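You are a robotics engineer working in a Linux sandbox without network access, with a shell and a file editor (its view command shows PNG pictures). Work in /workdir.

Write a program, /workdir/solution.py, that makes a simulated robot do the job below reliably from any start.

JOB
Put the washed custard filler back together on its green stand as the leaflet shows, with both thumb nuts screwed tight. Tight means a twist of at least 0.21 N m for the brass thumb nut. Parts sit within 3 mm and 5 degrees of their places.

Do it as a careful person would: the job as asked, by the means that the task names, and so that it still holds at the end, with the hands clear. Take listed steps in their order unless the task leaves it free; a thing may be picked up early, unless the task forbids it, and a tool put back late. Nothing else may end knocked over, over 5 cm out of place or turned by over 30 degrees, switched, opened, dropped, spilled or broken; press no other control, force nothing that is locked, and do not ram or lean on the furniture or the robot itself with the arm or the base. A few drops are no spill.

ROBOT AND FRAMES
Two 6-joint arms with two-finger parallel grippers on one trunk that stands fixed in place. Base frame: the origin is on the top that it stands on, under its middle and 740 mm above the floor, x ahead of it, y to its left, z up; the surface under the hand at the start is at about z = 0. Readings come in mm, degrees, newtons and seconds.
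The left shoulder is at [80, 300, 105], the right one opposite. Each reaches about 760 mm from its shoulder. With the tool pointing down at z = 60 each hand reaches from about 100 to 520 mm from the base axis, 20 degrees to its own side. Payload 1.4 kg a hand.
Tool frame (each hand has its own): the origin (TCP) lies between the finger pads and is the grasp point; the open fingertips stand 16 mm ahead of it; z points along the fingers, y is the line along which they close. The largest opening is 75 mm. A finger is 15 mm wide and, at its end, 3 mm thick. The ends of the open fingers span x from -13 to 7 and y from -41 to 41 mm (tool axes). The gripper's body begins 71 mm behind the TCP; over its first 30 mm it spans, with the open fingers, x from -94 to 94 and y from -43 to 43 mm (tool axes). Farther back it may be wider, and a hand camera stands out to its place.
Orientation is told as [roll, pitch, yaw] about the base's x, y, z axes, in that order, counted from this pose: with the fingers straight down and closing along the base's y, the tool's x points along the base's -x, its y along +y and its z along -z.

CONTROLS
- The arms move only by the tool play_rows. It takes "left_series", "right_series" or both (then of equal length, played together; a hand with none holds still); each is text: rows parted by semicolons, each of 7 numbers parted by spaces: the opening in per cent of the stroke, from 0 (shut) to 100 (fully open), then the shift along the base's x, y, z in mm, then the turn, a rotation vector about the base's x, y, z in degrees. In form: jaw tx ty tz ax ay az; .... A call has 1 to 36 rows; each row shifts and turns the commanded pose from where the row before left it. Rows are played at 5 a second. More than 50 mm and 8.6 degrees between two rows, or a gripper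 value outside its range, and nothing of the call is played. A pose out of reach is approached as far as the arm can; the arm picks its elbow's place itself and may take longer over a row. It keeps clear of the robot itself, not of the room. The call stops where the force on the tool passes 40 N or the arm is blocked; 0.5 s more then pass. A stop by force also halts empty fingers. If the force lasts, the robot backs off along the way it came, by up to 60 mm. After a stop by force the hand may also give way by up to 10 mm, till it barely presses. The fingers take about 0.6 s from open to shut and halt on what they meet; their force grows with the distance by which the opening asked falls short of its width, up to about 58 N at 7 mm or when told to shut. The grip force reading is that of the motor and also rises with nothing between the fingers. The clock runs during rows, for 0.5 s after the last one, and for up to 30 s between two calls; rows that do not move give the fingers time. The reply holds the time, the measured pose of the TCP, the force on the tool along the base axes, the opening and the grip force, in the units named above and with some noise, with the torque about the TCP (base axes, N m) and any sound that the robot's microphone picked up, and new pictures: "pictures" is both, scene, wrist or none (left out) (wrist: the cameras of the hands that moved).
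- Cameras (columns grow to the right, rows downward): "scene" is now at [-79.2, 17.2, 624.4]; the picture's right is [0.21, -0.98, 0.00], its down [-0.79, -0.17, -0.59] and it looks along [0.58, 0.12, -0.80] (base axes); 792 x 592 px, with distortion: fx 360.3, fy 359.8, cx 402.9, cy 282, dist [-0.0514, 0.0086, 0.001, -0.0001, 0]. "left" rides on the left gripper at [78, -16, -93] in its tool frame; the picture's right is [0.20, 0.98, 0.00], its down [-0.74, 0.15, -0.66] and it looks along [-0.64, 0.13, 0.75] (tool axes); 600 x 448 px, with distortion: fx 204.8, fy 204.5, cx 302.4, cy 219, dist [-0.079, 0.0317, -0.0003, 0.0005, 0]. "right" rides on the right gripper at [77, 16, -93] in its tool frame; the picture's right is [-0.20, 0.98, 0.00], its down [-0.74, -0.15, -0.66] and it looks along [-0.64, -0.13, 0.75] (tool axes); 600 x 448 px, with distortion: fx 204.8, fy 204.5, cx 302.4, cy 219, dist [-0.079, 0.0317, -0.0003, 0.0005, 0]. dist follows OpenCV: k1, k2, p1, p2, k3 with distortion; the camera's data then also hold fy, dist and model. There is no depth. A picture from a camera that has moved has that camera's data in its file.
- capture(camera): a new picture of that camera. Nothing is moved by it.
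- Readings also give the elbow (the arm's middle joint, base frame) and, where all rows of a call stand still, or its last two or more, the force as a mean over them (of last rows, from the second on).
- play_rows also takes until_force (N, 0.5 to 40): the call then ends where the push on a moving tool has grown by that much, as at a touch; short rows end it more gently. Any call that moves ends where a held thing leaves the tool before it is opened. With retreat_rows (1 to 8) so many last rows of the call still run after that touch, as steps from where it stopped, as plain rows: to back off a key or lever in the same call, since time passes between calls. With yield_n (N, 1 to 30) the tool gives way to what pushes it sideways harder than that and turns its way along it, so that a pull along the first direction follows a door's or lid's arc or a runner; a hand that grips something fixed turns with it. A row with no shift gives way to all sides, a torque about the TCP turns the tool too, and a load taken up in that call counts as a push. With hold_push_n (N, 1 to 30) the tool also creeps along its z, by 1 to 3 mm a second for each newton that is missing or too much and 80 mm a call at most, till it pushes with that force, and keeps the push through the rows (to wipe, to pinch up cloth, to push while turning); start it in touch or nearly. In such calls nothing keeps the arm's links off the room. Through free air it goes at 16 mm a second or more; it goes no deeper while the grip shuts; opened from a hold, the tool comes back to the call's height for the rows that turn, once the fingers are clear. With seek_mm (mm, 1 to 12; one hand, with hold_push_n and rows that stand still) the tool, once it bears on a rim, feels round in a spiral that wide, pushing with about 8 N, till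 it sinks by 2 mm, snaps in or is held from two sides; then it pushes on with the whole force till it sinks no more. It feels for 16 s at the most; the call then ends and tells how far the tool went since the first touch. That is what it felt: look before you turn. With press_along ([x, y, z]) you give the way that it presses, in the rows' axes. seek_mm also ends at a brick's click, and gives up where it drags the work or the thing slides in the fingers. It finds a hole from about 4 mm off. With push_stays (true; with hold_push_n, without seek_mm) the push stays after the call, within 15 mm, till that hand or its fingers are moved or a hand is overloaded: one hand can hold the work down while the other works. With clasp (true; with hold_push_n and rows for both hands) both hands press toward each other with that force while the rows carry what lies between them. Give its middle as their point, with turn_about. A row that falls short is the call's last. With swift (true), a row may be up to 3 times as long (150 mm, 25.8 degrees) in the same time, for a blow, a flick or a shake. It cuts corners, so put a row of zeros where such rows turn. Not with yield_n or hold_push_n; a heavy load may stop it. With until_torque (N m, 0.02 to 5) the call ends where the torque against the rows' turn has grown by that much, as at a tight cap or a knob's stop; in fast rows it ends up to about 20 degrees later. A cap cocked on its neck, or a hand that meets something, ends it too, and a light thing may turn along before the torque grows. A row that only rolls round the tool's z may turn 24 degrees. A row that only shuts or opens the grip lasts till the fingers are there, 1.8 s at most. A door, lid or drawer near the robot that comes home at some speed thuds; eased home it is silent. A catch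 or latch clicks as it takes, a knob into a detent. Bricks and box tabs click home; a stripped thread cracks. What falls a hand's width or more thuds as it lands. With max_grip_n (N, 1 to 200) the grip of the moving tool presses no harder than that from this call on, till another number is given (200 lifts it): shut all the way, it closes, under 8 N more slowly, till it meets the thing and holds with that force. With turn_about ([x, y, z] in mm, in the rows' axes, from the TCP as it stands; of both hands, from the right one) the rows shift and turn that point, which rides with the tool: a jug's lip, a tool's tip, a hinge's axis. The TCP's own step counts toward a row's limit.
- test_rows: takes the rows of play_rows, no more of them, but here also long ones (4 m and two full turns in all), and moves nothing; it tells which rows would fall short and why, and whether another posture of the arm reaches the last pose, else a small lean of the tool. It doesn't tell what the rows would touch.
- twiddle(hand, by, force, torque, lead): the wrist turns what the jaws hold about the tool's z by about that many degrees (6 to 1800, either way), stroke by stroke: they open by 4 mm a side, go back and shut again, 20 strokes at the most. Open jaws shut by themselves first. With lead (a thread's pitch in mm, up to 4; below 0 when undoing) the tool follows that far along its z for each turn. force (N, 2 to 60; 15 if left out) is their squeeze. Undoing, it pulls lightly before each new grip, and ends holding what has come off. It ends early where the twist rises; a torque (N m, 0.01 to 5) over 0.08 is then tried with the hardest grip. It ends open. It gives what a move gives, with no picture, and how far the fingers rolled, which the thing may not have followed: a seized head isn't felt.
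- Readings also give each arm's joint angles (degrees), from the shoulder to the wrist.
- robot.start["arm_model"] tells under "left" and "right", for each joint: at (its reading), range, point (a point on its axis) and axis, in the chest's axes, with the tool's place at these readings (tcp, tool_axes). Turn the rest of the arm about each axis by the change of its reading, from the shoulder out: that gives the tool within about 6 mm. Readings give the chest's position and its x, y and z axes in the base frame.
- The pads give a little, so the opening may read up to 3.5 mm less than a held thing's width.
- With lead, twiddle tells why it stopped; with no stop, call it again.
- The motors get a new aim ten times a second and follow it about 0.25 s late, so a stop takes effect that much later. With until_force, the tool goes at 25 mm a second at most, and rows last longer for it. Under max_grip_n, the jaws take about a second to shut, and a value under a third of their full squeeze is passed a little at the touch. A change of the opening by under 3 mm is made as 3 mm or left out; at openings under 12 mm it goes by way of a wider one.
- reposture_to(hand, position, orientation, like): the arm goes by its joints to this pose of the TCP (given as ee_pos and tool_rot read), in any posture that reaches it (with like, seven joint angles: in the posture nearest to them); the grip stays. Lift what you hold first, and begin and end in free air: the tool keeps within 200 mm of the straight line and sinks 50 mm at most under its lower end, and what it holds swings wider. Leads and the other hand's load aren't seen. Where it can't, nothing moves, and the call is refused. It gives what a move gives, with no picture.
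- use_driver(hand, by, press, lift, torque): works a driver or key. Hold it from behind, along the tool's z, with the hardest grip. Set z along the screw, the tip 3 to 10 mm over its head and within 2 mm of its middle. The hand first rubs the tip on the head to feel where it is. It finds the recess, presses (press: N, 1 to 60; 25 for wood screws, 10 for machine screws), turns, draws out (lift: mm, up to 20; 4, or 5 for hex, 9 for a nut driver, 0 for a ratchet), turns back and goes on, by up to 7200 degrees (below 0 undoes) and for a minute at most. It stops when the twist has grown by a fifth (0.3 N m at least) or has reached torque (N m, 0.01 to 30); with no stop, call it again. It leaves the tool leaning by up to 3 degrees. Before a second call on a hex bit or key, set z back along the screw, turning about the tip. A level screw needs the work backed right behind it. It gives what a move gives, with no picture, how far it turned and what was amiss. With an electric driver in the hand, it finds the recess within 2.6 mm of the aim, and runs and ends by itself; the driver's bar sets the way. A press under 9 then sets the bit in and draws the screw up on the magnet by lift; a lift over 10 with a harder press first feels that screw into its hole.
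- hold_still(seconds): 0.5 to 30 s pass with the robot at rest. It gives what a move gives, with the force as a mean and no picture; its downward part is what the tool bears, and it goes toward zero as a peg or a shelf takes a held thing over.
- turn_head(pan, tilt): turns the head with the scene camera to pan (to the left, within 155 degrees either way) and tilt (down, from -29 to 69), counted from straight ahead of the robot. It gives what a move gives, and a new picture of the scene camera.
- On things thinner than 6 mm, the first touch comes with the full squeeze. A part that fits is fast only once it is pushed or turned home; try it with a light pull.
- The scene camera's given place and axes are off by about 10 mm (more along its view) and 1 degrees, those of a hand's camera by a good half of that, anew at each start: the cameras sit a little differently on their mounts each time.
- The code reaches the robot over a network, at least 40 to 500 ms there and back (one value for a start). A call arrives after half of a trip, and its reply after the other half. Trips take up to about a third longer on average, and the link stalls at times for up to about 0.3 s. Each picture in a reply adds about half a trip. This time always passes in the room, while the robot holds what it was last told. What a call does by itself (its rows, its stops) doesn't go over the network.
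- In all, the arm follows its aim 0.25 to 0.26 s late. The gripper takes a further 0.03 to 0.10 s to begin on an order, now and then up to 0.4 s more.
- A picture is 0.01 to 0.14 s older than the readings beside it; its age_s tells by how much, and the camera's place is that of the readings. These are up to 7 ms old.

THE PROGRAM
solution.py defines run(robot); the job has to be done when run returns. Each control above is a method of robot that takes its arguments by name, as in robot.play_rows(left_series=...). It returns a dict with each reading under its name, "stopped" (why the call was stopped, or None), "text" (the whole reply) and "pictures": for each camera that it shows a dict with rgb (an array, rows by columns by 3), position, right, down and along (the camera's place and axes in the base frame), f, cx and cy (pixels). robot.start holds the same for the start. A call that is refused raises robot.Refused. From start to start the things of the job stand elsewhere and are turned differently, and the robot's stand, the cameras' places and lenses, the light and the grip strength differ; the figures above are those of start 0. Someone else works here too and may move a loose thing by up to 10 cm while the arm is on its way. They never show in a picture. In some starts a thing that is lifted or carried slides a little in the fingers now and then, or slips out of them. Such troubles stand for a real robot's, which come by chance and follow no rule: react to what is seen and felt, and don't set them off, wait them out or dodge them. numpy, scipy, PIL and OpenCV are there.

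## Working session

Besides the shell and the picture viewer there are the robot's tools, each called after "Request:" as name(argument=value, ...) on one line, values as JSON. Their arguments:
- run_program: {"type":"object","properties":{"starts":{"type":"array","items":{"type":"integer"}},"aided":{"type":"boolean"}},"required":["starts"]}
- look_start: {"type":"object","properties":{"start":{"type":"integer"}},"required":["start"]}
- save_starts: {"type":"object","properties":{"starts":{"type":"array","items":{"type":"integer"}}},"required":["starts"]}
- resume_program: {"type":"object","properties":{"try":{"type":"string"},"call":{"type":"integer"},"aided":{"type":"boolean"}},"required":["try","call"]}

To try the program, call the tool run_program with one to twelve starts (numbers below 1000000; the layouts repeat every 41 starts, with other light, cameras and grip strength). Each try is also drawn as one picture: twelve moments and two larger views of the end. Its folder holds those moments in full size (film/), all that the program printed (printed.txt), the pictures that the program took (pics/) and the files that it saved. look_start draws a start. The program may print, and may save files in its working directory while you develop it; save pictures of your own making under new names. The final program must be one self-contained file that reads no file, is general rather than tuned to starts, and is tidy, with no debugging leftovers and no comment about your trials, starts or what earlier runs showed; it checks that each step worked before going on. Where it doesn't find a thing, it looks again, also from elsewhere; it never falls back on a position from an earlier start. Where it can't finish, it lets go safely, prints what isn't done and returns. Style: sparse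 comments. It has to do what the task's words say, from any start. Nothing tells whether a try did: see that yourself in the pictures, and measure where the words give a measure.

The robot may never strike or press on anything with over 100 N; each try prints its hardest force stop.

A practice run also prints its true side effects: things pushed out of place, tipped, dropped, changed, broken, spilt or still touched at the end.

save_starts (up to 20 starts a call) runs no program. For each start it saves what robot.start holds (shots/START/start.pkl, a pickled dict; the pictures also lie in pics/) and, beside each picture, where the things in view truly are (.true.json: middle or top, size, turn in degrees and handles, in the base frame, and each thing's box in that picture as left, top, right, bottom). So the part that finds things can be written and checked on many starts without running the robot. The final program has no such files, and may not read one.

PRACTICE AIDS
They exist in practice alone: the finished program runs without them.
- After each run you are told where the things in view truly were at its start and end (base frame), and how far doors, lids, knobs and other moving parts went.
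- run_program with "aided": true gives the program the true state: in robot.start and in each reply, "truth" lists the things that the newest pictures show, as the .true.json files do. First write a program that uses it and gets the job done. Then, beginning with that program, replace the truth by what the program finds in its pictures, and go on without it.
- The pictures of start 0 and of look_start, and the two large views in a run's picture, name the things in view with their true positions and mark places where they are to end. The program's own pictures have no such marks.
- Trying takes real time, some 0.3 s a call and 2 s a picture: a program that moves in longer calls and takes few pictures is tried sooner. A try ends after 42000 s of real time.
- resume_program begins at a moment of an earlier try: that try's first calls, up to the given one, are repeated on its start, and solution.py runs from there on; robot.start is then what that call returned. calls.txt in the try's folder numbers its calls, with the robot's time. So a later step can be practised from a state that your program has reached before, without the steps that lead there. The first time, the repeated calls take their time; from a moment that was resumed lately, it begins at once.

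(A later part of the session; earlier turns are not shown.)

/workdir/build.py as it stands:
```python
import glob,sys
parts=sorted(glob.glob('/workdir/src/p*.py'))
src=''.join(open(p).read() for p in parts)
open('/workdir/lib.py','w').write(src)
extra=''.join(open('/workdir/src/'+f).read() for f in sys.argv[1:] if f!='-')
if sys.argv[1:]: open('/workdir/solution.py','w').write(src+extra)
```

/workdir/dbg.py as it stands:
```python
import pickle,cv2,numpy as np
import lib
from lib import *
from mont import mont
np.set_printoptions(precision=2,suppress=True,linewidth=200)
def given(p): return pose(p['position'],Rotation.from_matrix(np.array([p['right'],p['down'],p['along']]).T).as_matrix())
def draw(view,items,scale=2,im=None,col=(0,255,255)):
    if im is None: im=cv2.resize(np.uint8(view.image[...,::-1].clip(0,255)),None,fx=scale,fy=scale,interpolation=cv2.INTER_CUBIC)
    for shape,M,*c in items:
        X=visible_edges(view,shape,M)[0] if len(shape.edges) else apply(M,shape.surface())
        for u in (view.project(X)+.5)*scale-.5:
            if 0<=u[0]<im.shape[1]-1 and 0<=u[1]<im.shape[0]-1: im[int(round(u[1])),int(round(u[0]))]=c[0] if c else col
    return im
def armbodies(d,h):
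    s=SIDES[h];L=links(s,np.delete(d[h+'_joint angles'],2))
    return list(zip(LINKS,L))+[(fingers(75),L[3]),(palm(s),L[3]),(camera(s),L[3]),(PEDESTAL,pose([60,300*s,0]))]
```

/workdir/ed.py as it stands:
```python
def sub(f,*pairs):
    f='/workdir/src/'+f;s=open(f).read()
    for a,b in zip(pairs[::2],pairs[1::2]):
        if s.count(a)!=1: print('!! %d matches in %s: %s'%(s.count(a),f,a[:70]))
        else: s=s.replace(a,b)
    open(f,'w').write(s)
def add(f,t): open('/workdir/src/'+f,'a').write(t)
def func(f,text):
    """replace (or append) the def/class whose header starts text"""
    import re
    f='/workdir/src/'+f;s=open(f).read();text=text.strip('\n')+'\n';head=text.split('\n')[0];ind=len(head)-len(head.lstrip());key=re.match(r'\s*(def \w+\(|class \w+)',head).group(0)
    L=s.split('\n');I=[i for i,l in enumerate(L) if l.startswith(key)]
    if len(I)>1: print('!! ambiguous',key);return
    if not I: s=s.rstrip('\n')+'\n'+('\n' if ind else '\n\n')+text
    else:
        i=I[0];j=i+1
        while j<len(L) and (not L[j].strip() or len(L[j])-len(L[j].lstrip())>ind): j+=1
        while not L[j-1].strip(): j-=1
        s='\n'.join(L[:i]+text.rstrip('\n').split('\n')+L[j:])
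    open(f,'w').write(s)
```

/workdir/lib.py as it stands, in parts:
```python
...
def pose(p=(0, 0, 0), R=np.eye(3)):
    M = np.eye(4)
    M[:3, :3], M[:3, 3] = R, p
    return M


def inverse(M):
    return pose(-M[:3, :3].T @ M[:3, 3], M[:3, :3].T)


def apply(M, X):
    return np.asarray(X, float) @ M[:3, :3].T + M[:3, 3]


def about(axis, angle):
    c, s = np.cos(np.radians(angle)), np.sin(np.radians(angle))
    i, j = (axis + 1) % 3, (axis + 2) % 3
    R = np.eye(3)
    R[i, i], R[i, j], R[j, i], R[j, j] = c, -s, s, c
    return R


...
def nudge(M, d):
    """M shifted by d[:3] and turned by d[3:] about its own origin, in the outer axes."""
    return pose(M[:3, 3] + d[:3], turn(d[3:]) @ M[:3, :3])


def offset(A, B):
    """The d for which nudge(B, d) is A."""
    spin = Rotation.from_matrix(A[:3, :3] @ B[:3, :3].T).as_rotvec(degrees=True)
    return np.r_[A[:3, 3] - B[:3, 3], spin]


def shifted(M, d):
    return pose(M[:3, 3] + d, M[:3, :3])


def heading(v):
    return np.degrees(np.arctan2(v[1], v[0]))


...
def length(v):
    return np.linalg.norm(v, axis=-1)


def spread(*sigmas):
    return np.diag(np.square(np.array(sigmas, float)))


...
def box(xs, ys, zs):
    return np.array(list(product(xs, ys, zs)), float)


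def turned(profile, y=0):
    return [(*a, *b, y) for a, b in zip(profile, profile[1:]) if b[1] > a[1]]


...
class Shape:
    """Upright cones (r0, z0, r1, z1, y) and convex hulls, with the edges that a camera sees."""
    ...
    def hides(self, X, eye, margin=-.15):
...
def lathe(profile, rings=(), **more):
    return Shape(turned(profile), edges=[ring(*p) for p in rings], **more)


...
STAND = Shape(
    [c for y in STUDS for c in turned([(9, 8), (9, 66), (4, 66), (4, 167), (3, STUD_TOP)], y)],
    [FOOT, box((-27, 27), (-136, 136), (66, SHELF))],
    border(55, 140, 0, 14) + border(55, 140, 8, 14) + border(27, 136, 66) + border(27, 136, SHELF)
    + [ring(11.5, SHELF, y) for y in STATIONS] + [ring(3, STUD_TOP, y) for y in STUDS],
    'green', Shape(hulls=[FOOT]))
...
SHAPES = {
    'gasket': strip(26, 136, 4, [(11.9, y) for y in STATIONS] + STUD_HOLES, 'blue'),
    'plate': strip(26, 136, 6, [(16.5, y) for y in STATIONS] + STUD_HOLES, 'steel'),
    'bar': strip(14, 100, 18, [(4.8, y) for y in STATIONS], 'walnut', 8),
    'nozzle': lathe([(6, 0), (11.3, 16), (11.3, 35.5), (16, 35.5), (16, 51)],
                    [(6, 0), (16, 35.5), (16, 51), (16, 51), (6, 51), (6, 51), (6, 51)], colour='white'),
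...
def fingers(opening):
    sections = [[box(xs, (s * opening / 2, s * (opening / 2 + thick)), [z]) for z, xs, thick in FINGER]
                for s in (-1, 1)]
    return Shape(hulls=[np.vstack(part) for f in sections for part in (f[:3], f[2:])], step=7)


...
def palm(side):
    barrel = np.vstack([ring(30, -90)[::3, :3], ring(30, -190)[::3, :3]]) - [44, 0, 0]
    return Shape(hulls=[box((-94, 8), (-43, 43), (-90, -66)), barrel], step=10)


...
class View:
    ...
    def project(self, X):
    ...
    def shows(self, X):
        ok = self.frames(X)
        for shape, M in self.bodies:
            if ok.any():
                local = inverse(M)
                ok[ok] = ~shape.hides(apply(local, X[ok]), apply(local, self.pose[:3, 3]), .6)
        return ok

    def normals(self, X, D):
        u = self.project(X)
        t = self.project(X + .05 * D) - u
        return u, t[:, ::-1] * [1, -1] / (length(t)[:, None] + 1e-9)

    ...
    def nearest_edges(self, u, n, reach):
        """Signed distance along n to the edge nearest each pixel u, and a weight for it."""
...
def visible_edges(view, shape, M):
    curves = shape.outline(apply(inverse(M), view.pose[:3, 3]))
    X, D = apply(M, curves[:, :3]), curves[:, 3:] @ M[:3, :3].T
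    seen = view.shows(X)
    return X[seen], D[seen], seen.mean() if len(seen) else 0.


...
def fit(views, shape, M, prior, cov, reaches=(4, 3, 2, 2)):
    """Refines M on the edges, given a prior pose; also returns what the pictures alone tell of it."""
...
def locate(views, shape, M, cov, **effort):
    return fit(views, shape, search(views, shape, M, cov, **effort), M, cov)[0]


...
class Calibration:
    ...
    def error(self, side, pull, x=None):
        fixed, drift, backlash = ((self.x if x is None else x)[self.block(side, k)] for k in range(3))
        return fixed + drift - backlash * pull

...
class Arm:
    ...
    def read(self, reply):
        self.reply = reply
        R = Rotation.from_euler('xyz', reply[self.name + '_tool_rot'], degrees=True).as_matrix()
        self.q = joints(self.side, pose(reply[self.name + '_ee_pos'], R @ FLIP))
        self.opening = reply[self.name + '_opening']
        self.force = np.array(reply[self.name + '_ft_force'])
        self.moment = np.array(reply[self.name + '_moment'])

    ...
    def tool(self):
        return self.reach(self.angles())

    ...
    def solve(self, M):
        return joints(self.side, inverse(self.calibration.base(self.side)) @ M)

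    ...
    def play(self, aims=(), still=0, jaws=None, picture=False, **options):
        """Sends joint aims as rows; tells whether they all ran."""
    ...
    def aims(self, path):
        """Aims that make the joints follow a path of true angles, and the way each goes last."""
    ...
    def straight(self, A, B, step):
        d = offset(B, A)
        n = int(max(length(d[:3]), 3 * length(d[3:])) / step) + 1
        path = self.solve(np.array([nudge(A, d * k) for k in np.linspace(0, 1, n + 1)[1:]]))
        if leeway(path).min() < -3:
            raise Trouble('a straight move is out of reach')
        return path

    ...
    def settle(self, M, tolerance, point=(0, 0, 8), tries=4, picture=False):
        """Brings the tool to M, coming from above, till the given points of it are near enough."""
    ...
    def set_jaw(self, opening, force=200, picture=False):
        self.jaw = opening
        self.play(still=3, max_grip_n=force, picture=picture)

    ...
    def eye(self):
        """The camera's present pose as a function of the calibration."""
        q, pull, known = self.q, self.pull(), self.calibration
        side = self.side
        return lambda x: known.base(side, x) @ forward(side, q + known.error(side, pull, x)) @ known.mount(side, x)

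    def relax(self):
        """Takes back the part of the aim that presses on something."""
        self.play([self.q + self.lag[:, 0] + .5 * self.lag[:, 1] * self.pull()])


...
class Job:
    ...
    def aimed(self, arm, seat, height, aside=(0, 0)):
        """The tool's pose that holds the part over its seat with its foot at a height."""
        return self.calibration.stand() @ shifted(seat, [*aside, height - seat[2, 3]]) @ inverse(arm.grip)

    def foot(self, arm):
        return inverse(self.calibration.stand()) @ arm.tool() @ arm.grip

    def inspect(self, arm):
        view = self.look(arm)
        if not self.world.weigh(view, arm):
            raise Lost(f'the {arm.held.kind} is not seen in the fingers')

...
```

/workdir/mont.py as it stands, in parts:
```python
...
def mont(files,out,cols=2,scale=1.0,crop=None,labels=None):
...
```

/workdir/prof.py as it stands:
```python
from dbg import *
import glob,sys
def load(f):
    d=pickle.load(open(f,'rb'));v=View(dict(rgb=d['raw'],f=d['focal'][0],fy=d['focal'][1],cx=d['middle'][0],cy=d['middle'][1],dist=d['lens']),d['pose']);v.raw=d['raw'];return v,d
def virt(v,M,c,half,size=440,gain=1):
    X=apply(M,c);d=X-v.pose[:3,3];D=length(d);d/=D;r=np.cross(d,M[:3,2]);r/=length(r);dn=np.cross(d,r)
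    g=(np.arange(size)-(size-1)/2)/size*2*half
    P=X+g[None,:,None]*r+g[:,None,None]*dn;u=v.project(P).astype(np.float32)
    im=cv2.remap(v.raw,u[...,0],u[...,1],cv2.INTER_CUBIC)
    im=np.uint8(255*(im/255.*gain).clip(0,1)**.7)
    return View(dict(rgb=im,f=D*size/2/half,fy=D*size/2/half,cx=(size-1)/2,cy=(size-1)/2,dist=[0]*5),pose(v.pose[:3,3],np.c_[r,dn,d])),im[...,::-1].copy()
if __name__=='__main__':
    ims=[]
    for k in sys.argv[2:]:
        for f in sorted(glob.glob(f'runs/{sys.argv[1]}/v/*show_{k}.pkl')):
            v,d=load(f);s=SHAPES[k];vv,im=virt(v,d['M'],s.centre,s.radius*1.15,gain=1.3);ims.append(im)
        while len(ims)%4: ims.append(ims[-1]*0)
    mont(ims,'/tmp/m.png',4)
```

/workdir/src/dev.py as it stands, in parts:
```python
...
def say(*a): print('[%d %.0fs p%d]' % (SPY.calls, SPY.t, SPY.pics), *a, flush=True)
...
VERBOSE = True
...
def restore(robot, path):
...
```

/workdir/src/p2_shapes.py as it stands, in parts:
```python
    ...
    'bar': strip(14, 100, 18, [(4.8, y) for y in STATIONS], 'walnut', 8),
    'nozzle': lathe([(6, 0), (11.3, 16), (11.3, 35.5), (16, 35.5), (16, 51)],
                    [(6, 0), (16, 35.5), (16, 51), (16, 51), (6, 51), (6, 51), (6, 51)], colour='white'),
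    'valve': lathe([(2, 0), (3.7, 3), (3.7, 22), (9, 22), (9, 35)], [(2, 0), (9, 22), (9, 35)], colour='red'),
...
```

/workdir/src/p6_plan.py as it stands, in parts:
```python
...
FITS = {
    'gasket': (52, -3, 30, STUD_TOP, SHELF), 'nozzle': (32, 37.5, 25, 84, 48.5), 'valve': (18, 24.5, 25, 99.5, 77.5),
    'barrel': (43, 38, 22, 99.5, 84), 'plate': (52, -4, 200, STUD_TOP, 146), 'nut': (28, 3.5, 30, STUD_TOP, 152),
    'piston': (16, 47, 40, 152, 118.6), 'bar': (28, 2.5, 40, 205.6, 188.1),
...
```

```bash
cd /workdir
cat > /tmp/t.py <<'E'
import sys;sys.path.insert(0,'/workdir')
from prof import *
ims=[];S0=pose([313.1,49.3,0],about(2,-.45));N=SHAPES['nozzle']
for f in sorted(glob.glob('/workdir/runs/01[46]_start0/v/*held*')):
    v,d=load(f);hand=[(fingers(31),d['tool']),(palm(1),d['tool'])]
    v.bodies=hand+[(SHAPES['gasket'],S0@pose([0,0,80])),(N,d['M'])]
    S=fit([v],STAND,S0,S0,spread(2,2,2,.5,.5,.5))[0];v.bodies=hand+[(N,d['M']),(N,S@pose([0,76,48.5]))]
    G=fit([v],SHAPES['gasket'],S@pose([0,0,80]),S@pose([0,0,80]),spread(2,2,2,.5,.5,.5))[0]
    v.bodies=hand+[(SHAPES['gasket'],G),(STAND,S)];M0=S@pose([0,76,48.5]);M=fit([v],N,M0,M0,spread(3,3,3,.3,.3,.3))[0]
    print(f[-32:],'stand',offset(S,S0),'gasket',(inverse(S)@G)[:3,3],'seated',(inverse(S)@M)[:3,3],'held',(inverse(S)@d['M'])[:3,3])
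    if len(ims)<8:
      for P,c in((M,[0,0,43]),(d['M'],[0,0,28])):
        if P is not M: v.bodies=hand
        vv,im=virt(v,P,c,30,440)
        for u in vv.project(visible_edges(v,N,P)[0]): cv2.circle(im,tuple(np.int32(u.round())),1,(0,0,255),-1)
        ims.append(im)
mont(ims,'/tmp/m.png',4)
E
python /tmp/t.py
```

```text
014_start0/v/025_held_nozzle.pkl stand [ 0.09  0.05 -0.    0.05 -0.13  0.03] gasket [-0.34 -0.03 80.06] seated [ 0.46 76.65 46.37] held [ -0.91   0.13 101.63]
014_start0/v/026_held_nozzle.pkl stand [-0.03  0.21  0.22  0.07  0.01  0.05] gasket [-0.37 -0.09 80.03] seated [ 1.12 76.77 45.61] held [ 0.   -0.43 86.5 ]
016_start0/v/026_held_nozzle.pkl stand [ 0.31  0.11 -0.02 -0.03 -0.09 -0.  ] gasket [-0.57 -0.14 80.25] seated [-0.74 76.29 46.29] held [-1.48 -0.27 90.3 ]
016_start0/v/027_held_nozzle.pkl stand [-0.24 -0.13  0.2   0.04  0.07  0.02] gasket [-0.54 -0.18 80.05] seated [ 6.18 77.82 39.63] held [ 0.02  0.19 68.08]
016_start0/v/028_held_nozzle.pkl stand [-0.14 -0.06 -0.06 -0.06  0.08 -0.  ] gasket [-0.72 -0.28 80.18] seated [ 1.17 76.69 44.84] held [ 0.47 -0.48 66.78]
016_start0/v/029_held_nozzle.pkl stand [-0.27 -0.17 -0.07 -0.04  0.1  -0.06] gasket [-0.79 -0.32 80.22] seated [ 2.45 76.87 43.89] held [ 0.65 -0.69 66.69]
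016_start0/v/030_held_nozzle.pkl stand [-0.19 -0.3  -0.04  0.07 -0.05  0.01] gasket [-0.62 -0.16 79.98] seated [ 8.   77.67 38.87] held [ 1.75 -1.18 65.26]
016_start0/v/031_held_nozzle.pkl stand [ 0.23  0.19  0.01  0.03 -0.07  0.04] gasket [-0.7  -0.26 80.12] seated [ 3.79 77.34 42.87] held [ 1.8  -1.42 64.64]
```

View /tmp/m.png

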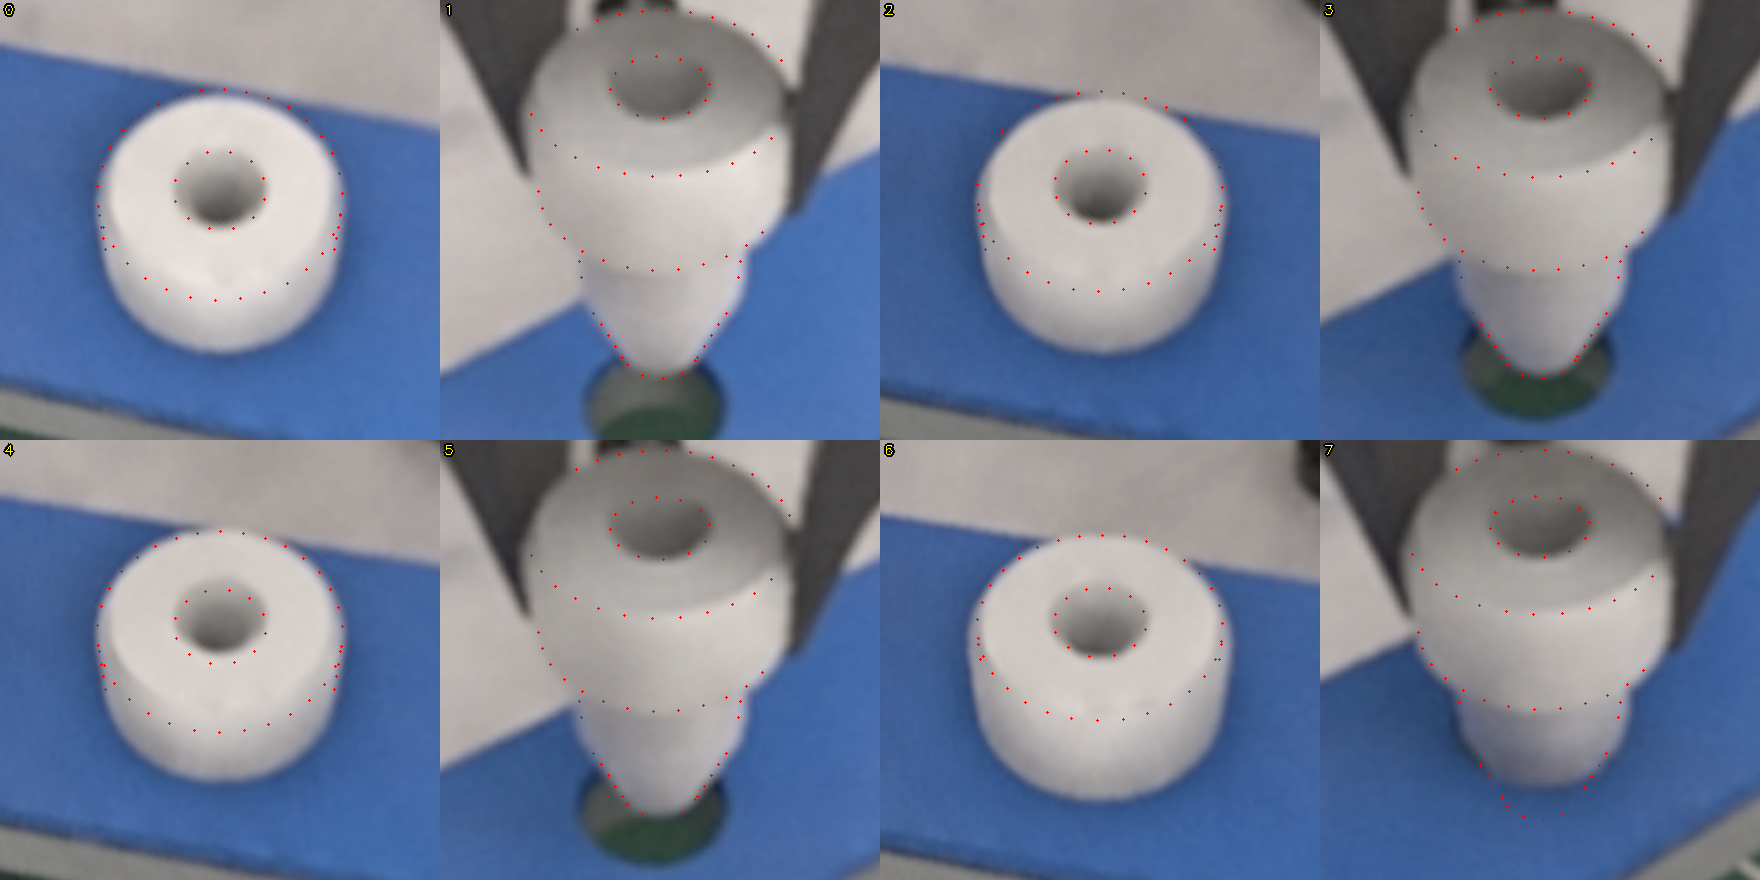

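```bash
cd /workdir && cat > prof4.py <<'E'
from prof import *
from scipy.optimize import least_squares
def curves(prof,rings,eye):
    C=[]
    for r,z in rings:
        a=np.linspace(0,2*np.pi,48,endpoint=False);C.append(np.c_[r*np.cos(a),r*np.sin(a),z+0*a,-np.sin(a),np.cos(a),0*a])
    ok=[np.ones(len(C)*48,bool)]
    for r0,z0,r1,z1,y in turned(prof):
        c=(r0+(r1-r0)*(eye[2]-z0)/(z1-z0))/np.hypot(*eye[:2])
        for a in np.arctan2(eye[1],eye[0])+np.arccos(np.clip(c,-1,1))*np.array([-1,1]):
            d=np.array([np.cos(a),np.sin(a),0]);A,B=d*r0+[0,0,z0],d*r1+[0,0,z1];t=np.linspace(.1,.9,12)
            C.append(np.c_[A+np.outer(t,B-A),np.tile((B-A)/length(B-A),(12,1))]);ok.append(np.full(12,abs(c)<.95 and z1-z0>2.9))
    return np.vstack(C),np.concatenate(ok)
def joint(f,p0,items,clear=False,anchor=None):
    """items: view, M, prior sigmas; anchor(p) = z of the model that M's origin stands for"""
    keys=list(p0);x=np.array(list(p0.values()),float);D=np.zeros((len(items),6))
    def at(p,k,d): return nudge(items[k][1],d)@pose([0,0,-anchor(p) if anchor else 0])
    for reach in (3,3,2,2,2):
        p=dict(zip(keys,x));pr,ri=f(p);s=lathe(pr,ri);T=[]
        for k,(v,_,_) in enumerate(items):
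            M=at(p,k,D[k]);eye=apply(inverse(M),v.pose[:3,3]);C,ok=curves(pr,ri,eye)
            if not clear: ok&=~s.hides(C[:,:3],eye)
            X=apply(M,C[:,:3]);ok&=v.shows(X);u,n=v.normals(X,C[:,3:]@M[:3,:3].T);m,w=v.nearest_edges(u,n,reach);T.append((u+n*m[:,None],n,np.sqrt(w*ok)))
        def res(z):
            p=dict(zip(keys,z));pr,ri=f(p);R=[(z[:len(x)]-list(p0.values()))*.1]
            for k,((v,_,sg),(u,n,w)) in enumerate(zip(items,T)):
                d=z[len(x)+6*k:][:6];M=at(p,k,d);C,_=curves(pr,ri,apply(inverse(M),v.pose[:3,3]));e=((v.project(apply(M,C[:,:3]))-u)*n).sum(1)*w
                c=reach/5;R+=[np.sign(e)*c*np.sqrt(np.log1p((e/c)**2)),.4*d/np.array(sg)]
            return np.concatenate(R)
        z=least_squares(res,np.r_[x,D.ravel()],max_nfev=8).x;x=z[:len(x)];D=z[len(x):].reshape(-1,6)
    p=dict(zip(keys,x));print({k:round(float(v),2) for k,v in p.items()});pr,ri=f(p);s=lathe(pr,ri,clear=clear);ims=[]
    for k,(v,_,_) in enumerate(items):
        M=at(p,k,D[k]);print('  ',D[k]);vv,im=virt(v,M,s.centre,s.radius*1.05,400)
        for u in vv.project(visible_edges(v,s,M)[0]): cv2.circle(im,tuple(np.int32(u.round())),1,(0,0,255),-1)
        ims.append(im)
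    mont(ims,'/tmp/m.png',4)
if __name__=='__main__':
    f=lambda p:([(p['rt'],0),(p['rb'],p['zt']),(p['rb'],p['zh']),(p['rh'],p['zh']),(p['rh'],p['zc']),(p['top'],p['H'])],[(p['rt'],0),(p['rh'],p['zh']),(p['top'],p['H']),(p['bore'],p['H']),(p['rh'],p['zc'])])
    p0=dict(rt=6,rb=11.5,zt=16,zh=35.8,rh=16,zc=48,top=14.6,H=51.3,bore=5.8);N=lathe(*f(p0));items=[];S0=pose([313.1,49.3,0],about(2,-.45));up=pose([0,0,p0['zh']])
    for g in sorted(glob.glob('/workdir/runs/01[46]_start0/v/*held*'))[:4]:
        v,d=load(g);hand=[(fingers(31),d['tool']),(palm(1),d['tool'])];v.bodies=hand+[(SHAPES['gasket'],S0@pose([0,0,80])),(N,d['M'])]
        S=fit([v],STAND,S0,S0,spread(2,2,2,.5,.5,.5))[0];v.bodies=[(Shape(hulls=[box((-26,26),(-130,130),(78,82.5))]),S)];items.append((v,S@pose([0,76,84]),(.5,.5,.1,.1,.1,.01)))
        if len(items)<4:
            v,d=load(g);v.bodies=hand;items.append((v,locate([v],N,d['M'],spread(2,2,2,1,1,.1))@up,(5,5,5,3,3,3)))
    for g in sorted(glob.glob('/workdir/runs/012_start0/v/*show_nozzle*'))[:2]:
        v,d=load(g);items.append((v,locate([v],N,d['M'],spread(3,3,3,2,2,2),count=1500,rounds=6)@up,(5,5,5,3,3,3)))
    joint(f,p0,items,anchor=lambda p:p['zh'])
E
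python prof4.py
```

```text
{'rt': 6.05, 'rb': 11.64, 'zt': 15.92, 'zh': 36.2, 'rh': 16.08, 'zc': 48.36, 'top': 14.34, 'H': 51.32, 'bore': 5.88}
   [-0.3   0.46  0.01  0.    0.04  0.  ]
   [-0.6   0.45  1.23 -0.7  -0.97 -0.01]
   [-0.33  0.38 -0.03 -0.02  0.03  0.  ]
   [-0.71  0.51  1.25 -0.72 -0.87 -0.02]
   [-0.26  0.36  0.05  0.02  0.01  0.  ]
   [-0.35  0.47 -0.07 -0.01  0.02  0.  ]
   [-0.43  0.    0.04 -0.78 -0.88  2.06]
   [-0.48  0.39  0.43 -3.74  0.88  1.66]
```

View /tmp/m.png

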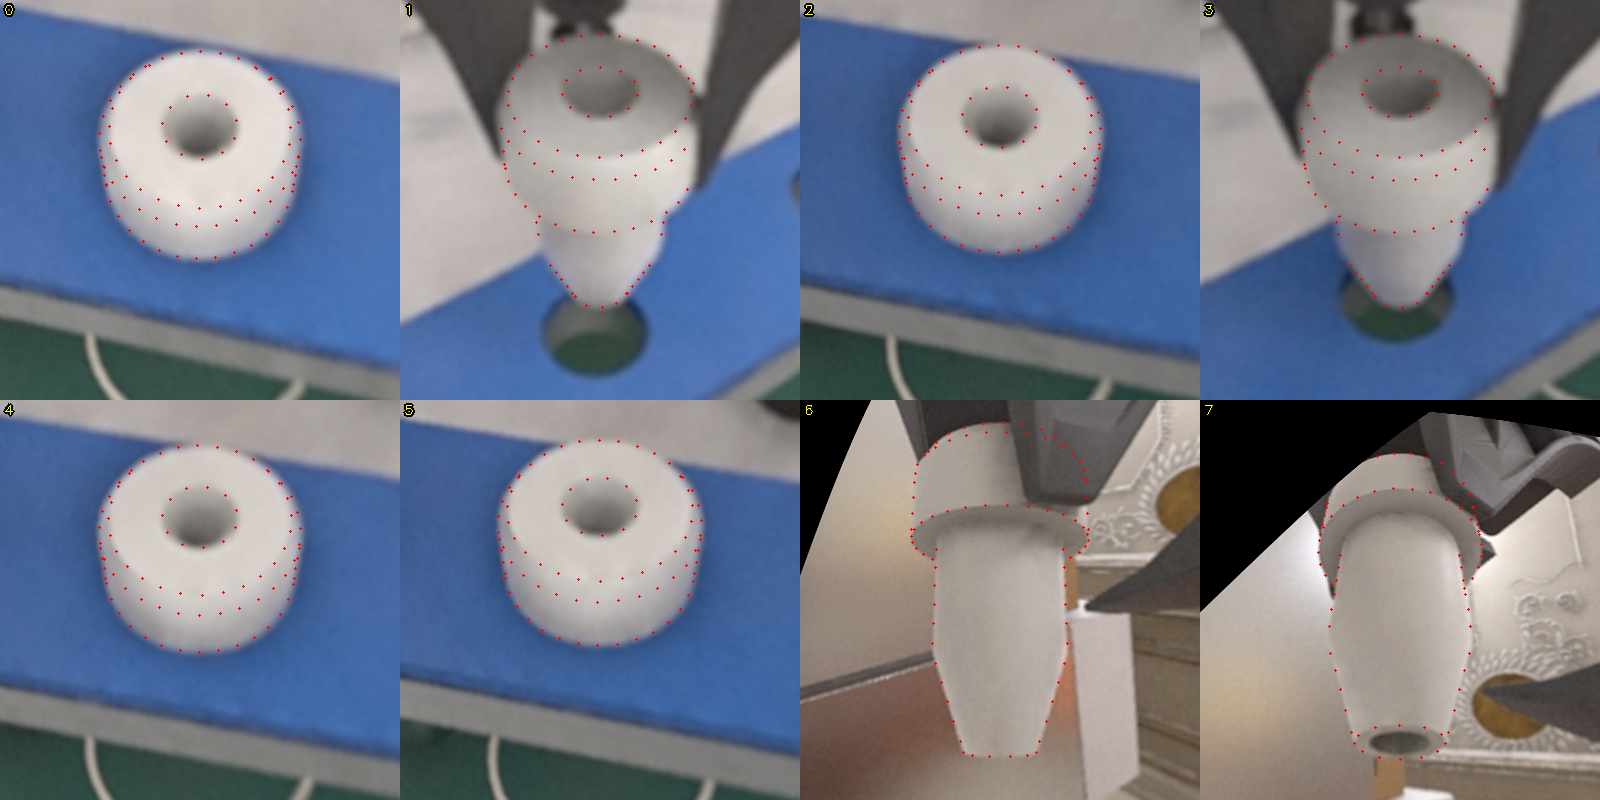

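```bash
cd /workdir && python - <<'E'
from ed import *
sub('p2_shapes.py',"""lathe([(6, 0), (11.3, 16), (11.3, 35.5), (16, 35.5), (16, 51)],
                    [(6, 0), (16, 35.5), (16, 51), (16, 51), (6, 51), (6, 51), (6, 51)], colour='white')""",
"""lathe([(6, 0), (11.5, 16), (11.5, 36), (16, 36), (16, 48), (14.3, 51)],
                    [(6, 0), (16, 36), (14.3, 51), (14.3, 51), (5.9, 51), (5.9, 51), (5.9, 51)], colour='white')""")
sub('p6_plan.py',"'nozzle': (32, 37.5, 25, 84, 48.5), 'valve': (18, 24.5, 25, 99.5, 77.5)","'nozzle': (32, 37.5, 25, 84, 48), 'valve': (18, 24.5, 25, 99, 77)","(43, 38, 22, 99.5, 84)","(43, 38, 22, 99, 84)")
E
cat > src/x1.py <<'E'
def run(robot):
    global VERBOSE
    job = restore(robot, '/workdir/runs/015_start0/ck_held.pkl'); VERBOSE = False; w = job.world; cal = job.calibration
    arm = job.arms[0]; seat = pose([0, 0, 48], about(2, heading(job.foot(arm)[:3, 0])))
    def rep(tag, pic=True):
        a = job.foot(arm)[:3, 3]
        if pic: job.inspect(arm)
        F = job.foot(arm); say(tag, 'read', a, 'seen', F[:3, 3], np.degrees(F[:2, 2]), arm.force, ((arm.aim - arm.q - arm.lag[:, 0]) / arm.lag[:, 1]).round(1))
    aside = (0, 0)
    arm.taken = arm.grip = shifted(arm.grip, [1.2, 0, -1.8]); rep('start'); arm.taken = arm.grip
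    arm.settle(job.aimed(arm, seat, 88, aside), .5, apply(arm.grip, [0, 0, 0])); rep('hover')
    path = arm.straight(arm.tool(), job.aimed(arm, seat, 72, aside), 2.5); arm.play(arm.aims(path)[0], 1); rep(72, False)
    for z in range(69, 30, -3):
        q = arm.solve(job.aimed(arm, seat, z, aside)); ways = np.sign(q - path[-1])
        arm.play([q - cal.error(1, ways) + arm.lag[:, 0] + arm.lag[:, 1] * ways], 2, picture=z in (66, 60)); rep(z, z in (66, 60))
        if job.foot(arm)[2, 3] < 50: break
E
python build.py dev.py x1.py && python -c "import solution"
```

```text
(no output)
```

Request:
resume_program(try="015_start0", call=58)

```text
start 0: the program ran to its end; ended at 257 s after 20 calls; force stops 0; side effects: filler nozzle2 is still touched; picture: runs/017_start0/film.png
truly, at the start (base frame, mm): custard filler stand middle [315.0, 50.0, 84.0], turned -90.0 degrees; white nozzle middle [408.0, 368.0, 26.0], turned 17.0 degrees; white nozzle middle [209.0, 99.0, 26.0], turned -172.0 degrees; white nozzle middle [131.0, 104.0, 26.0], turned -152.0 degrees; blue gasket middle [255.0, -260.0, 18.0], turned -90.0 degrees; red valve middle [245.0, 420.0, 42.0], turned -90.0 degrees; red valve middle [245.0, 350.0, 42.0], turned -90.0 degrees; red valve middle [245.0, 280.0, 42.0], turned -90.0 degrees; amber barrel middle [355.0, 473.0, 31.0], turned 30.0 degrees; amber barrel middle [208.0, 32.0, 31.0], turned 175.0 degrees; amber barrel middle [167.0, 487.0, 31.0], turned -76.0 degrees; clamp plate middle [345.0, -260.0, 19.0], turned -90.0 degrees; wooden push bar middle [460.0, -266.0, 21.0], turned 52.0 degrees; black piston middle [490.0, -60.0, 44.0], turned -4.0 degrees; black piston middle [452.0, 250.0, 44.0], turned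 -57.0 degrees; black piston middle [461.0, 91.0, 44.0], turned 20.0 degrees
truly, at the end (base frame, mm): custard filler stand middle [315.0, 50.0, 84.0], turned -90.0 degrees; white nozzle middle [315.0, 126.0, 74.0], turned -59.0 degrees; white nozzle middle [209.0, 99.0, 26.0], turned -172.0 degrees; white nozzle middle [314.0, 50.0, 88.0], turned -122.0 degrees; blue gasket middle [315.0, 50.0, 82.0], turned -90.0 degrees; red valve middle [245.0, 350.0, 42.0], turned -90.0 degrees; red valve middle [245.0, 280.0, 42.0], turned -90.0 degrees; amber barrel middle [208.0, 32.0, 31.0], turned 175.0 degrees; amber barrel middle [167.0, 487.0, 31.0], turned -76.0 degrees; clamp plate middle [345.0, -260.0, 19.0], turned -90.0 degrees; wooden push bar middle [460.0, -266.0, 22.0], turned 52.0 degrees; black piston middle [490.0, -60.0, 44.0], turned -4.0 degrees; black piston middle [452.0, 250.0, 44.0], turned -57.0 degrees; black piston middle [461.0, 91.0, 44.0], turned 20.0 degrees; brass thumb nut middle [181.0, -77.0, 9.0], turned 34.0 degrees; brass thumb nut middle [152.0, 31.0, 9.0], turned 9.0 degrees
[59 223s p26] start read [ -2.16   1.81 114.33] seen [ -2.59   1.89 116.06] [0.14 0.74] [-2.8  3.2 -1.6] [-1.1  1.  -0.9  0.7 -1.1  0.8]
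[64 235s p27] hover read [-0.02 -0.66 86.79] seen [-0.74 -0.74 87.55] [-0.02  0.38] [ 3.  -3.4  2.2] [ 1.2 -1.1  1.  -0.8  1.3  1.1]
[65 238s p27] 72 read [ 0.38  0.1  71.88] seen [ 0.38  0.1  71.88] [-0.2  -0.03] [ 0.1 -0.5  0.9] [-0.1  1.1  0.8 -0.7  0.8 -0.1]
[66 239s p27] 69 read [ 0.25 -0.42 68.93] seen [ 0.25 -0.42 68.93] [-0.12  0.03] [ 3.2 -2.2  1.2] [ 0.9 -1.   1.  -0.8  0.9  1. ]
[67 241s p28] 66 read [ 0.39 -0.64 66.85] seen [ 0.11 -0.23 66.78] [ 0.14 -0.08] [ 2.6 -2.2  1.2] [ 0.9 -0.9  1.1 -1.   0.9  1. ]
[68 242s p28] 63 read [-0.66 -0.01 62.13] seen [-0.66 -0.01 62.13] [ 0.05 -0.3 ] [ 3.4 -2.3  0.4] [ 0.7 -1.2  1.1 -1.2  0.8  1. ]
[69 244s p29] 60 read [-0.71 -0.23 62.04] seen [-0.58  0.1  62.23] [-0.31 -0.38] [ 1.9 -2.3  2.3] [ 0.6 -0.9  1.3 -1.6  0.6  0.9]
[70 245s p29] 57 read [-0.39 -0.05 62.31] seen [-0.39 -0.05 62.31] [-0.44  0.2 ] [ 2.2 -2.8  3. ] [-1.3 -0.5  1.5 -2.  -1.3  0.9]
[71 247s p29] 54 read [-0.27 -0.23 62.23] seen [-0.27 -0.23 62.23] [-0.72  0.51] [ 1.7 -1.4  3.8] [-1.3 -0.1  1.5 -2.1 -1.2  0.8]
[72 248s p29] 51 read [-0.13 -0.41 62.2 ] seen [-0.13 -0.41 62.2 ] [-1.    0.98] [ 1.5 -2.6  5.8] [-1.1  0.5  1.4 -2.  -1.   0.9]
[73 250s p29] 48 read [ 0.   -0.58 62.24] seen [ 0.   -0.58 62.24] [-1.28  1.29] [ 1.1 -2.5  6.4] [-1.1  0.9  1.5 -2.2 -1.   0.9]
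[74 251s p29] 45 read [-0.04 -0.74 61.97] seen [-0.04 -0.74 61.97] [-1.35  1.37] [ 0.7 -1.2  9.1] [-1.1  1.   2.  -3.1 -1.   0.9]
[75 252s p29] 42 read [ 0.08 -1.   61.76] seen [ 0.08 -1.   61.76] [-1.62  1.67] [ 1.2 -0.8  9.2] [-1.1  1.4  2.  -3.2 -1.   0.9]
[76 254s p29] 39 read [ 0.14 -1.47 61.75] seen [ 0.14 -1.47 61.75] [-1.81  1.89] [ 1.1  0.8 10.5] [ 0.9  1.7  2.3 -3.7 -0.9  0.8]
[77 255s p29] 36 read [ 0.09 -1.68 61.54] seen [ 0.09 -1.68 61.54] [-2.01  2.12] [ 1.5  0.9 12.4] [ 0.9  2.1  2.5 -4.1 -0.9  0.8]
[78 256s p29] 33 read [ 0.22 -1.79 61.44] seen [ 0.22 -1.79 61.44] [-2.14  2.27] [ 2.   0.5 12.9] [ 0.9  2.3  2.9 -4.7 -0.9  0.8]
```

```bash
cd /workdir && cat > src/x1.py <<'E'
def run(robot):
    global VERBOSE
    job = restore(robot, '/workdir/runs/015_start0/ck_held.pkl'); VERBOSE = False; w = job.world; cal = job.calibration
    arm = job.arms[0]; seat = pose([0, 0, 48], about(2, heading(job.foot(arm)[:3, 0])))
    def rep(tag, pic=True):
        a = job.foot(arm)[:3, 3]
        if pic: job.inspect(arm)
        F = job.foot(arm); say(tag, 'read', a, 'seen', F[:3, 3], np.degrees(F[:2, 2]), arm.force, arm.moment, ((arm.aim - arm.q - arm.lag[:, 0]) / arm.lag[:, 1]).round(1))
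    aside = (0, 0)
    arm.taken = arm.grip = shifted(arm.grip, [1.2, 0, -1.8]); rep('start'); arm.taken = arm.grip
    arm.settle(job.aimed(arm, seat, 88, aside), .5, apply(arm.grip, [0, 0, 0])); rep('hover')
    path = arm.straight(arm.tool(), job.aimed(arm, seat, 72, aside), 2.5); arm.play(arm.aims(path)[0], 1); rep(72, False)
    for z in (69, 66, 63, 60):
        q = arm.solve(job.aimed(arm, seat, z, aside)); ways = np.sign(q - path[-1])
        arm.play([q - cal.error(1, ways) + arm.lag[:, 0] + arm.lag[:, 1] * ways], 2, picture=z in (66, 60)); rep(z, z in (66, 60))
    for k in range(4):
        z = max(job.foot(arm)[2, 3] - 6, 45)
        path = [arm.solve(job.aimed(arm, seat @ pose(R=about(2, 10 * np.sin(t))), z)) for t in np.linspace(0, 2 * np.pi, 13)[1:]]
        arm.play(arm.aims(path)[0], 1); rep('twist', False)
    arm.relax(); arm.set_jaw(44)
E
python build.py dev.py x1.py && python -c "import solution"
```

```text
(no output)
```

Request:
resume_program(try="015_start0", call=58)

```text
start 0: the program ran to its end; ended at 258 s after 16 calls; force stops 0; side effects: none; picture: runs/018_start0/film.png
truly, at the start (base frame, mm): custard filler stand middle [315.0, 50.0, 84.0], turned -90.0 degrees; white nozzle middle [408.0, 368.0, 26.0], turned 17.0 degrees; white nozzle middle [209.0, 99.0, 26.0], turned -172.0 degrees; white nozzle middle [131.0, 104.0, 26.0], turned -152.0 degrees; blue gasket middle [255.0, -260.0, 18.0], turned -90.0 degrees; red valve middle [245.0, 420.0, 42.0], turned -90.0 degrees; red valve middle [245.0, 350.0, 42.0], turned -90.0 degrees; red valve middle [245.0, 280.0, 42.0], turned -90.0 degrees; amber barrel middle [355.0, 473.0, 31.0], turned 30.0 degrees; amber barrel middle [208.0, 32.0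, 31.0], turned 175.0 degrees; amber barrel middle [167.0, 487.0, 31.0], turned -76.0 degrees; clamp plate middle [345.0, -260.0, 19.0], turned -90.0 degrees; wooden push bar middle [460.0, -266.0, 21.0], turned 52.0 degrees; black piston middle [490.0, -60.0, 44.0], turned -4.0 degrees; black piston middle [452.0, 250.0, 44.0], turned -57.0 degrees; black piston middle [461.0, 91.0, 44.0], turned 20.0 degrees
truly, at the end (base frame, mm): custard filler stand middle [315.0, 50.0, 84.0], turned -90.0 degrees; white nozzle middle [315.0, 126.0, 74.0], turned -58.0 degrees; white nozzle middle [209.0, 99.0, 26.0], turned -172.0 degrees; white nozzle middle [315.0, 49.0, 92.0], turned -123.0 degrees; blue gasket middle [315.0, 50.0, 82.0], turned -90.0 degrees; red valve middle [245.0, 280.0, 42.0], turned -90.0 degrees; amber barrel middle [208.0, 32.0, 31.0], turned 175.0 degrees; amber barrel middle [167.0, 487.0, 31.0], turned -76.0 degrees; clamp plate middle [345.0, -260.0, 19.0], turned -90.0 degrees; wooden push bar middle [460.0, -266.0, 22.0], turned 52.0 degrees; black piston middle [490.0, -60.0, 44.0], turned -4.0 degrees; black piston middle [452.0, 250.0, 44.0], turned -57.0 degrees; black piston middle [461.0, 91.0, 44.0], turned 20.0 degrees; brass thumb nut middle [181.0, -77.0, 9.0], turned 34.0 degrees; brass thumb nut middle [152.0, 31.0, 9.0], turned 9.0 degrees; leaflet middle [639.0, 50.0, 133.0], turned -90.0 degrees
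[59 223s p26] start read [ -2.16   1.81 114.33] seen [ -2.58   1.87 116.06] [0.15 0.75] [-2.8  3.2 -1.6] [ 0.01 -0.04 -0.02] [-1.1  1.  -0.9  0.7 -1.1  0.8]
[63 233s p27] hover read [ 0.18  0.11 88.39] seen [-1.16 -0.11 89.11] [-0.18  0.08] [ 1.6 -1.7  0.9] [ 0.01  0.03 -0.05] [ 0.8 -1.1  1.2 -1.3  0.9  1.1]
[64 235s p27] 72 read [ 0.08  1.68 70.27] seen [ 0.08  1.68 70.27] [-0.09  0.04] [ 1.2 -2.1  0.6] [0.   0.01 0.  ] [-0.7  1.4 -0.1  0.  -0.1 -0.1]
[65 237s p27] 69 read [ 0.6   1.39 69.87] seen [ 0.6   1.39 69.87] [-0.65  0.11] [ 1.9  0.  -0.2] [-0.04  0.06  0.  ] [ 1.  -0.3  0.   0.   0.5  0.7]
[66 238s p28] 66 read [ 0.41  1.21 69.85] seen [ 0.2   1.57 69.74] [-0.55 -0.22] [ 2.2 -0.5  0.2] [-0.01  0.09 -0.03] [ 0.7 -0.3  0.9 -1.1  0.2  0.7]
[67 240s p28] 63 read [ 0.4   1.53 69.63] seen [ 0.4   1.53 69.63] [-0.89  0.17] [ 2.7 -2.3  4.4] [ 0.05  0.06 -0.04] [ 0.9 -0.1  1.1 -1.7  0.3  0.8]
[68 241s p29] 60 read [ 0.42  1.26 69.55] seen [ 0.37  1.5  69.58] [-1.16  0.26] [ 1.6 -1.   4.8] [ 0.02  0.06 -0.03] [ 0.9  0.3  1.2 -1.8  0.3  0.7]
[69 245s p29] twist read [ 1.07 -0.65 68.2 ] seen [ 1.07 -0.65 68.2 ] [-0.7   0.26] [-2.5  2.8  0.6] [-0.01  0.   -0.19] [-1.4  1.5 -0.6  0.7  0.8  2.5]
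[70 248s p29] twist read [ 1.01 -0.09 67.38] seen [ 1.01 -0.09 67.38] [-0.68  0.42] [-2.4  1.1 -0.6] [ 0.    0.02 -0.26] [-1.2  1.7 -0.8  0.8  1.   3.2]
[71 252s p29] twist read [ 0.75 -0.23 66.6 ] seen [ 0.75 -0.23 66.6 ] [-0.61  0.48] [-2.7  3.1  0.5] [-0.03 -0.02 -0.21] [-1.1  1.7 -0.8  0.8  1.2  3.1]
[72 256s p29] twist read [ 0.45 -0.56 66.09] seen [ 0.45 -0.56 66.09] [-0.39  0.53] [-2.3  1.8  0. ] [ 0.    0.   -0.23] [-1.   1.6 -0.5  0.4  1.4  2.8]
```

```bash
cd /workdir
python - <<'E'
s=open('src/x1.py').read()
a=s.index("    for k in range(4):")
s=s[:a]+'''    for f in (8, 12, 16, 20, 25, 30):
        arm.play(still=20, hold_push_n=f, press_along=[0, 0, -1], picture=f in (16, 30)); rep('push %d' % f, f in (16, 30))
        if job.foot(arm)[2, 3] < 49: break
    arm.relax(); arm.set_jaw(44)
'''
open('src/x1.py','w').write(s)
E
python build.py dev.py x1.py && python -c "import solution"
```

```text
(no output)
```

Request:
resume_program(try="015_start0", call=58)

```text
start 0: the program ran to its end; ended at 274 s after 18 calls; force stops 1, the hardest at 43 N; side effects: filler gasket is still touched; picture: runs/019_start0/film.png
truly, at the start (base frame, mm): custard filler stand middle [315.0, 50.0, 84.0], turned -90.0 degrees; white nozzle middle [408.0, 368.0, 26.0], turned 17.0 degrees; white nozzle middle [209.0, 99.0, 26.0], turned -172.0 degrees; white nozzle middle [131.0, 104.0, 26.0], turned -152.0 degrees; blue gasket middle [255.0, -260.0, 18.0], turned -90.0 degrees; red valve middle [245.0, 420.0, 42.0], turned -90.0 degrees; red valve middle [245.0, 350.0, 42.0], turned -90.0 degrees; red valve middle [245.0, 280.0, 42.0], turned -90.0 degrees; amber barrel middle [355.0, 473.0, 31.0], turned 30.0 degrees; amber barrel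 middle [208.0, 32.0, 31.0], turned 175.0 degrees; amber barrel middle [167.0, 487.0, 31.0], turned -76.0 degrees; clamp plate middle [345.0, -260.0, 19.0], turned -90.0 degrees; wooden push bar middle [460.0, -266.0, 21.0], turned 52.0 degrees; black piston middle [490.0, -60.0, 44.0], turned -4.0 degrees; black piston middle [452.0, 250.0, 44.0], turned -57.0 degrees; black piston middle [461.0, 91.0, 44.0], turned 20.0 degrees
truly, at the end (base frame, mm): custard filler stand middle [315.0, 50.0, 84.0], turned -90.0 degrees; white nozzle middle [315.0, 126.0, 74.0], turned -59.0 degrees; white nozzle middle [209.0, 99.0, 26.0], turned -172.0 degrees; white nozzle middle [315.0, 50.0, 79.0], turned -121.0 degrees; blue gasket middle [315.0, 50.0, 82.0], turned -90.0 degrees; red valve middle [245.0, 350.0, 42.0], turned -90.0 degrees; red valve middle [245.0, 280.0, 42.0], turned -90.0 degrees; amber barrel middle [355.0, 473.0, 31.0], turned 30.0 degrees; amber barrel middle [208.0, 32.0, 31.0], turned 175.0 degrees; amber barrel middle [167.0, 487.0, 31.0], turned -76.0 degrees; clamp plate middle [345.0, -260.0, 19.0], turned -90.0 degrees; wooden push bar middle [460.0, -266.0, 22.0], turned 52.0 degrees; black piston middle [490.0, -60.0, 44.0], turned -4.0 degrees; black piston middle [452.0, 250.0, 44.0], turned -57.0 degrees; black piston middle [461.0, 91.0, 44.0], turned 20.0 degrees; brass thumb nut middle [181.0, -77.0, 9.0], turned 34.0 degrees
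[59 223s p26] start read [ -2.16   1.81 114.33] seen [ -2.58   1.87 116.07] [0.13 0.76] [-2.8  3.2 -1.6] [ 0.01 -0.04 -0.02] [-1.1  1.  -0.9  0.7 -1.1  0.8]
[63 232s p27] hover read [ 0.28 -0.01 87.92] seen [-0.56 -0.04 88.62] [-0.35  0.03] [ 2.  -2.   1.2] [ 0.01  0.03 -0.05] [ 0.9 -1.   1.  -0.9  0.8  0.9]
[64 235s p27] 72 read [ 0.85  0.64 70.47] seen [ 0.85  0.64 70.47] [-0.    0.11] [ 0.3 -1.3 -0.4] [ 0.08 -0.05  0.01] [-0.7  1.1  0.5 -0.2 -0.8 -0.4]
[65 237s p27] 69 read [-0.52 -0.79 69.35] seen [-0.52 -0.79 69.35] [-0.29 -0.06] [ 2.6 -2.2  1.5] [ 0.01  0.03 -0.01] [ 0.5 -0.9  0.9 -0.8  0.6  0.6]
[66 238s p28] 66 read [-0.81 -0.6  67.26] seen [-0.92 -0.17 67.5 ] [-0.01 -0.21] [ 2.5 -1.7  0.9] [ 0.01  0.07 -0.05] [ 0.5 -0.9  1.2 -1.4  0.6  0.6]
[67 240s p28] 63 read [-0.75 -0.32 67.68] seen [-0.75 -0.32 67.68] [-0.57  0.12] [ 2.9 -2.6  3.8] [ 0.05  0.13 -0.05] [ 0.5 -0.4  1.3 -1.7  0.5  0.5]
[68 241s p29] 60 read [-0.61 -0.58 67.48] seen [-0.63 -0.28 67.47] [-0.63  0.08] [ 2.  -1.2  4.2] [-0.01  0.15 -0.02] [ 0.5 -0.   1.4 -1.8  0.5  0.5]
[69 246s p29] push 8 read [-0.1  -0.82 66.98] seen [-0.1  -0.82 66.98] [-1.61  1.03] [ 1.7 -0.7  9.5] [0.06 0.08 0.02] [ 0.5  1.3 -1.1  1.7  0.5  0.6]
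[70 251s p29] push 12 read [-0.03 -1.32 66.25] seen [-0.03 -1.32 66.25] [-2.2   1.71] [ 0.   0.5 12.6] [ 0.03  0.13 -0.01] [ 0.5  2.2 -2.9  4.2  0.6  0.6]
[71 256s p30] push 16 read [ 0.87 -2.29 63.01] seen [ 0.76 -1.44 64.03] [-2.75  1.85] [ 0.4  0.3 16.6] [ 0.05  0.16 -0.05] [ 0.3  3.1 -5.2  8.   0.4  0.4]
[72 261s p30] push 20 read [ 1.29 -1.77 52.05] seen [ 1.29 -1.77 52.05] [-3.29  2.15] [-1.9  1.3 20.5] [ 0.01  0.21 -0.04] [ 0.1  3.5 -9.4 14.4  0.1  0.3]
[73 266s p30] push 25 read [ 1.86 -1.93 51.34] seen [ 1.86 -1.93 51.34] [-3.75  2.68] [-3.2  2.9 25.4] [ 0.02  0.37 -0.08] [  0.2   4.2 -10.7  16.4   0.2   0.3]
[74 271s p31] push 30 read [ 0.78 -1.1  46.02] seen [ 2.06 -1.54 47.15] [-3.13  2.  ] [-3.2  3.9 30.5] [-0.04  0.48 -0.1 ] [  0.2   4.5 -12.7  19.    0.3   0.6]
[75 272s p31] !! play_rows stopped in row 1 (left hand): the force on the tool passed its limit at 43 N (the readings are from after the stop); the commanded pose is now the measured one {}
```

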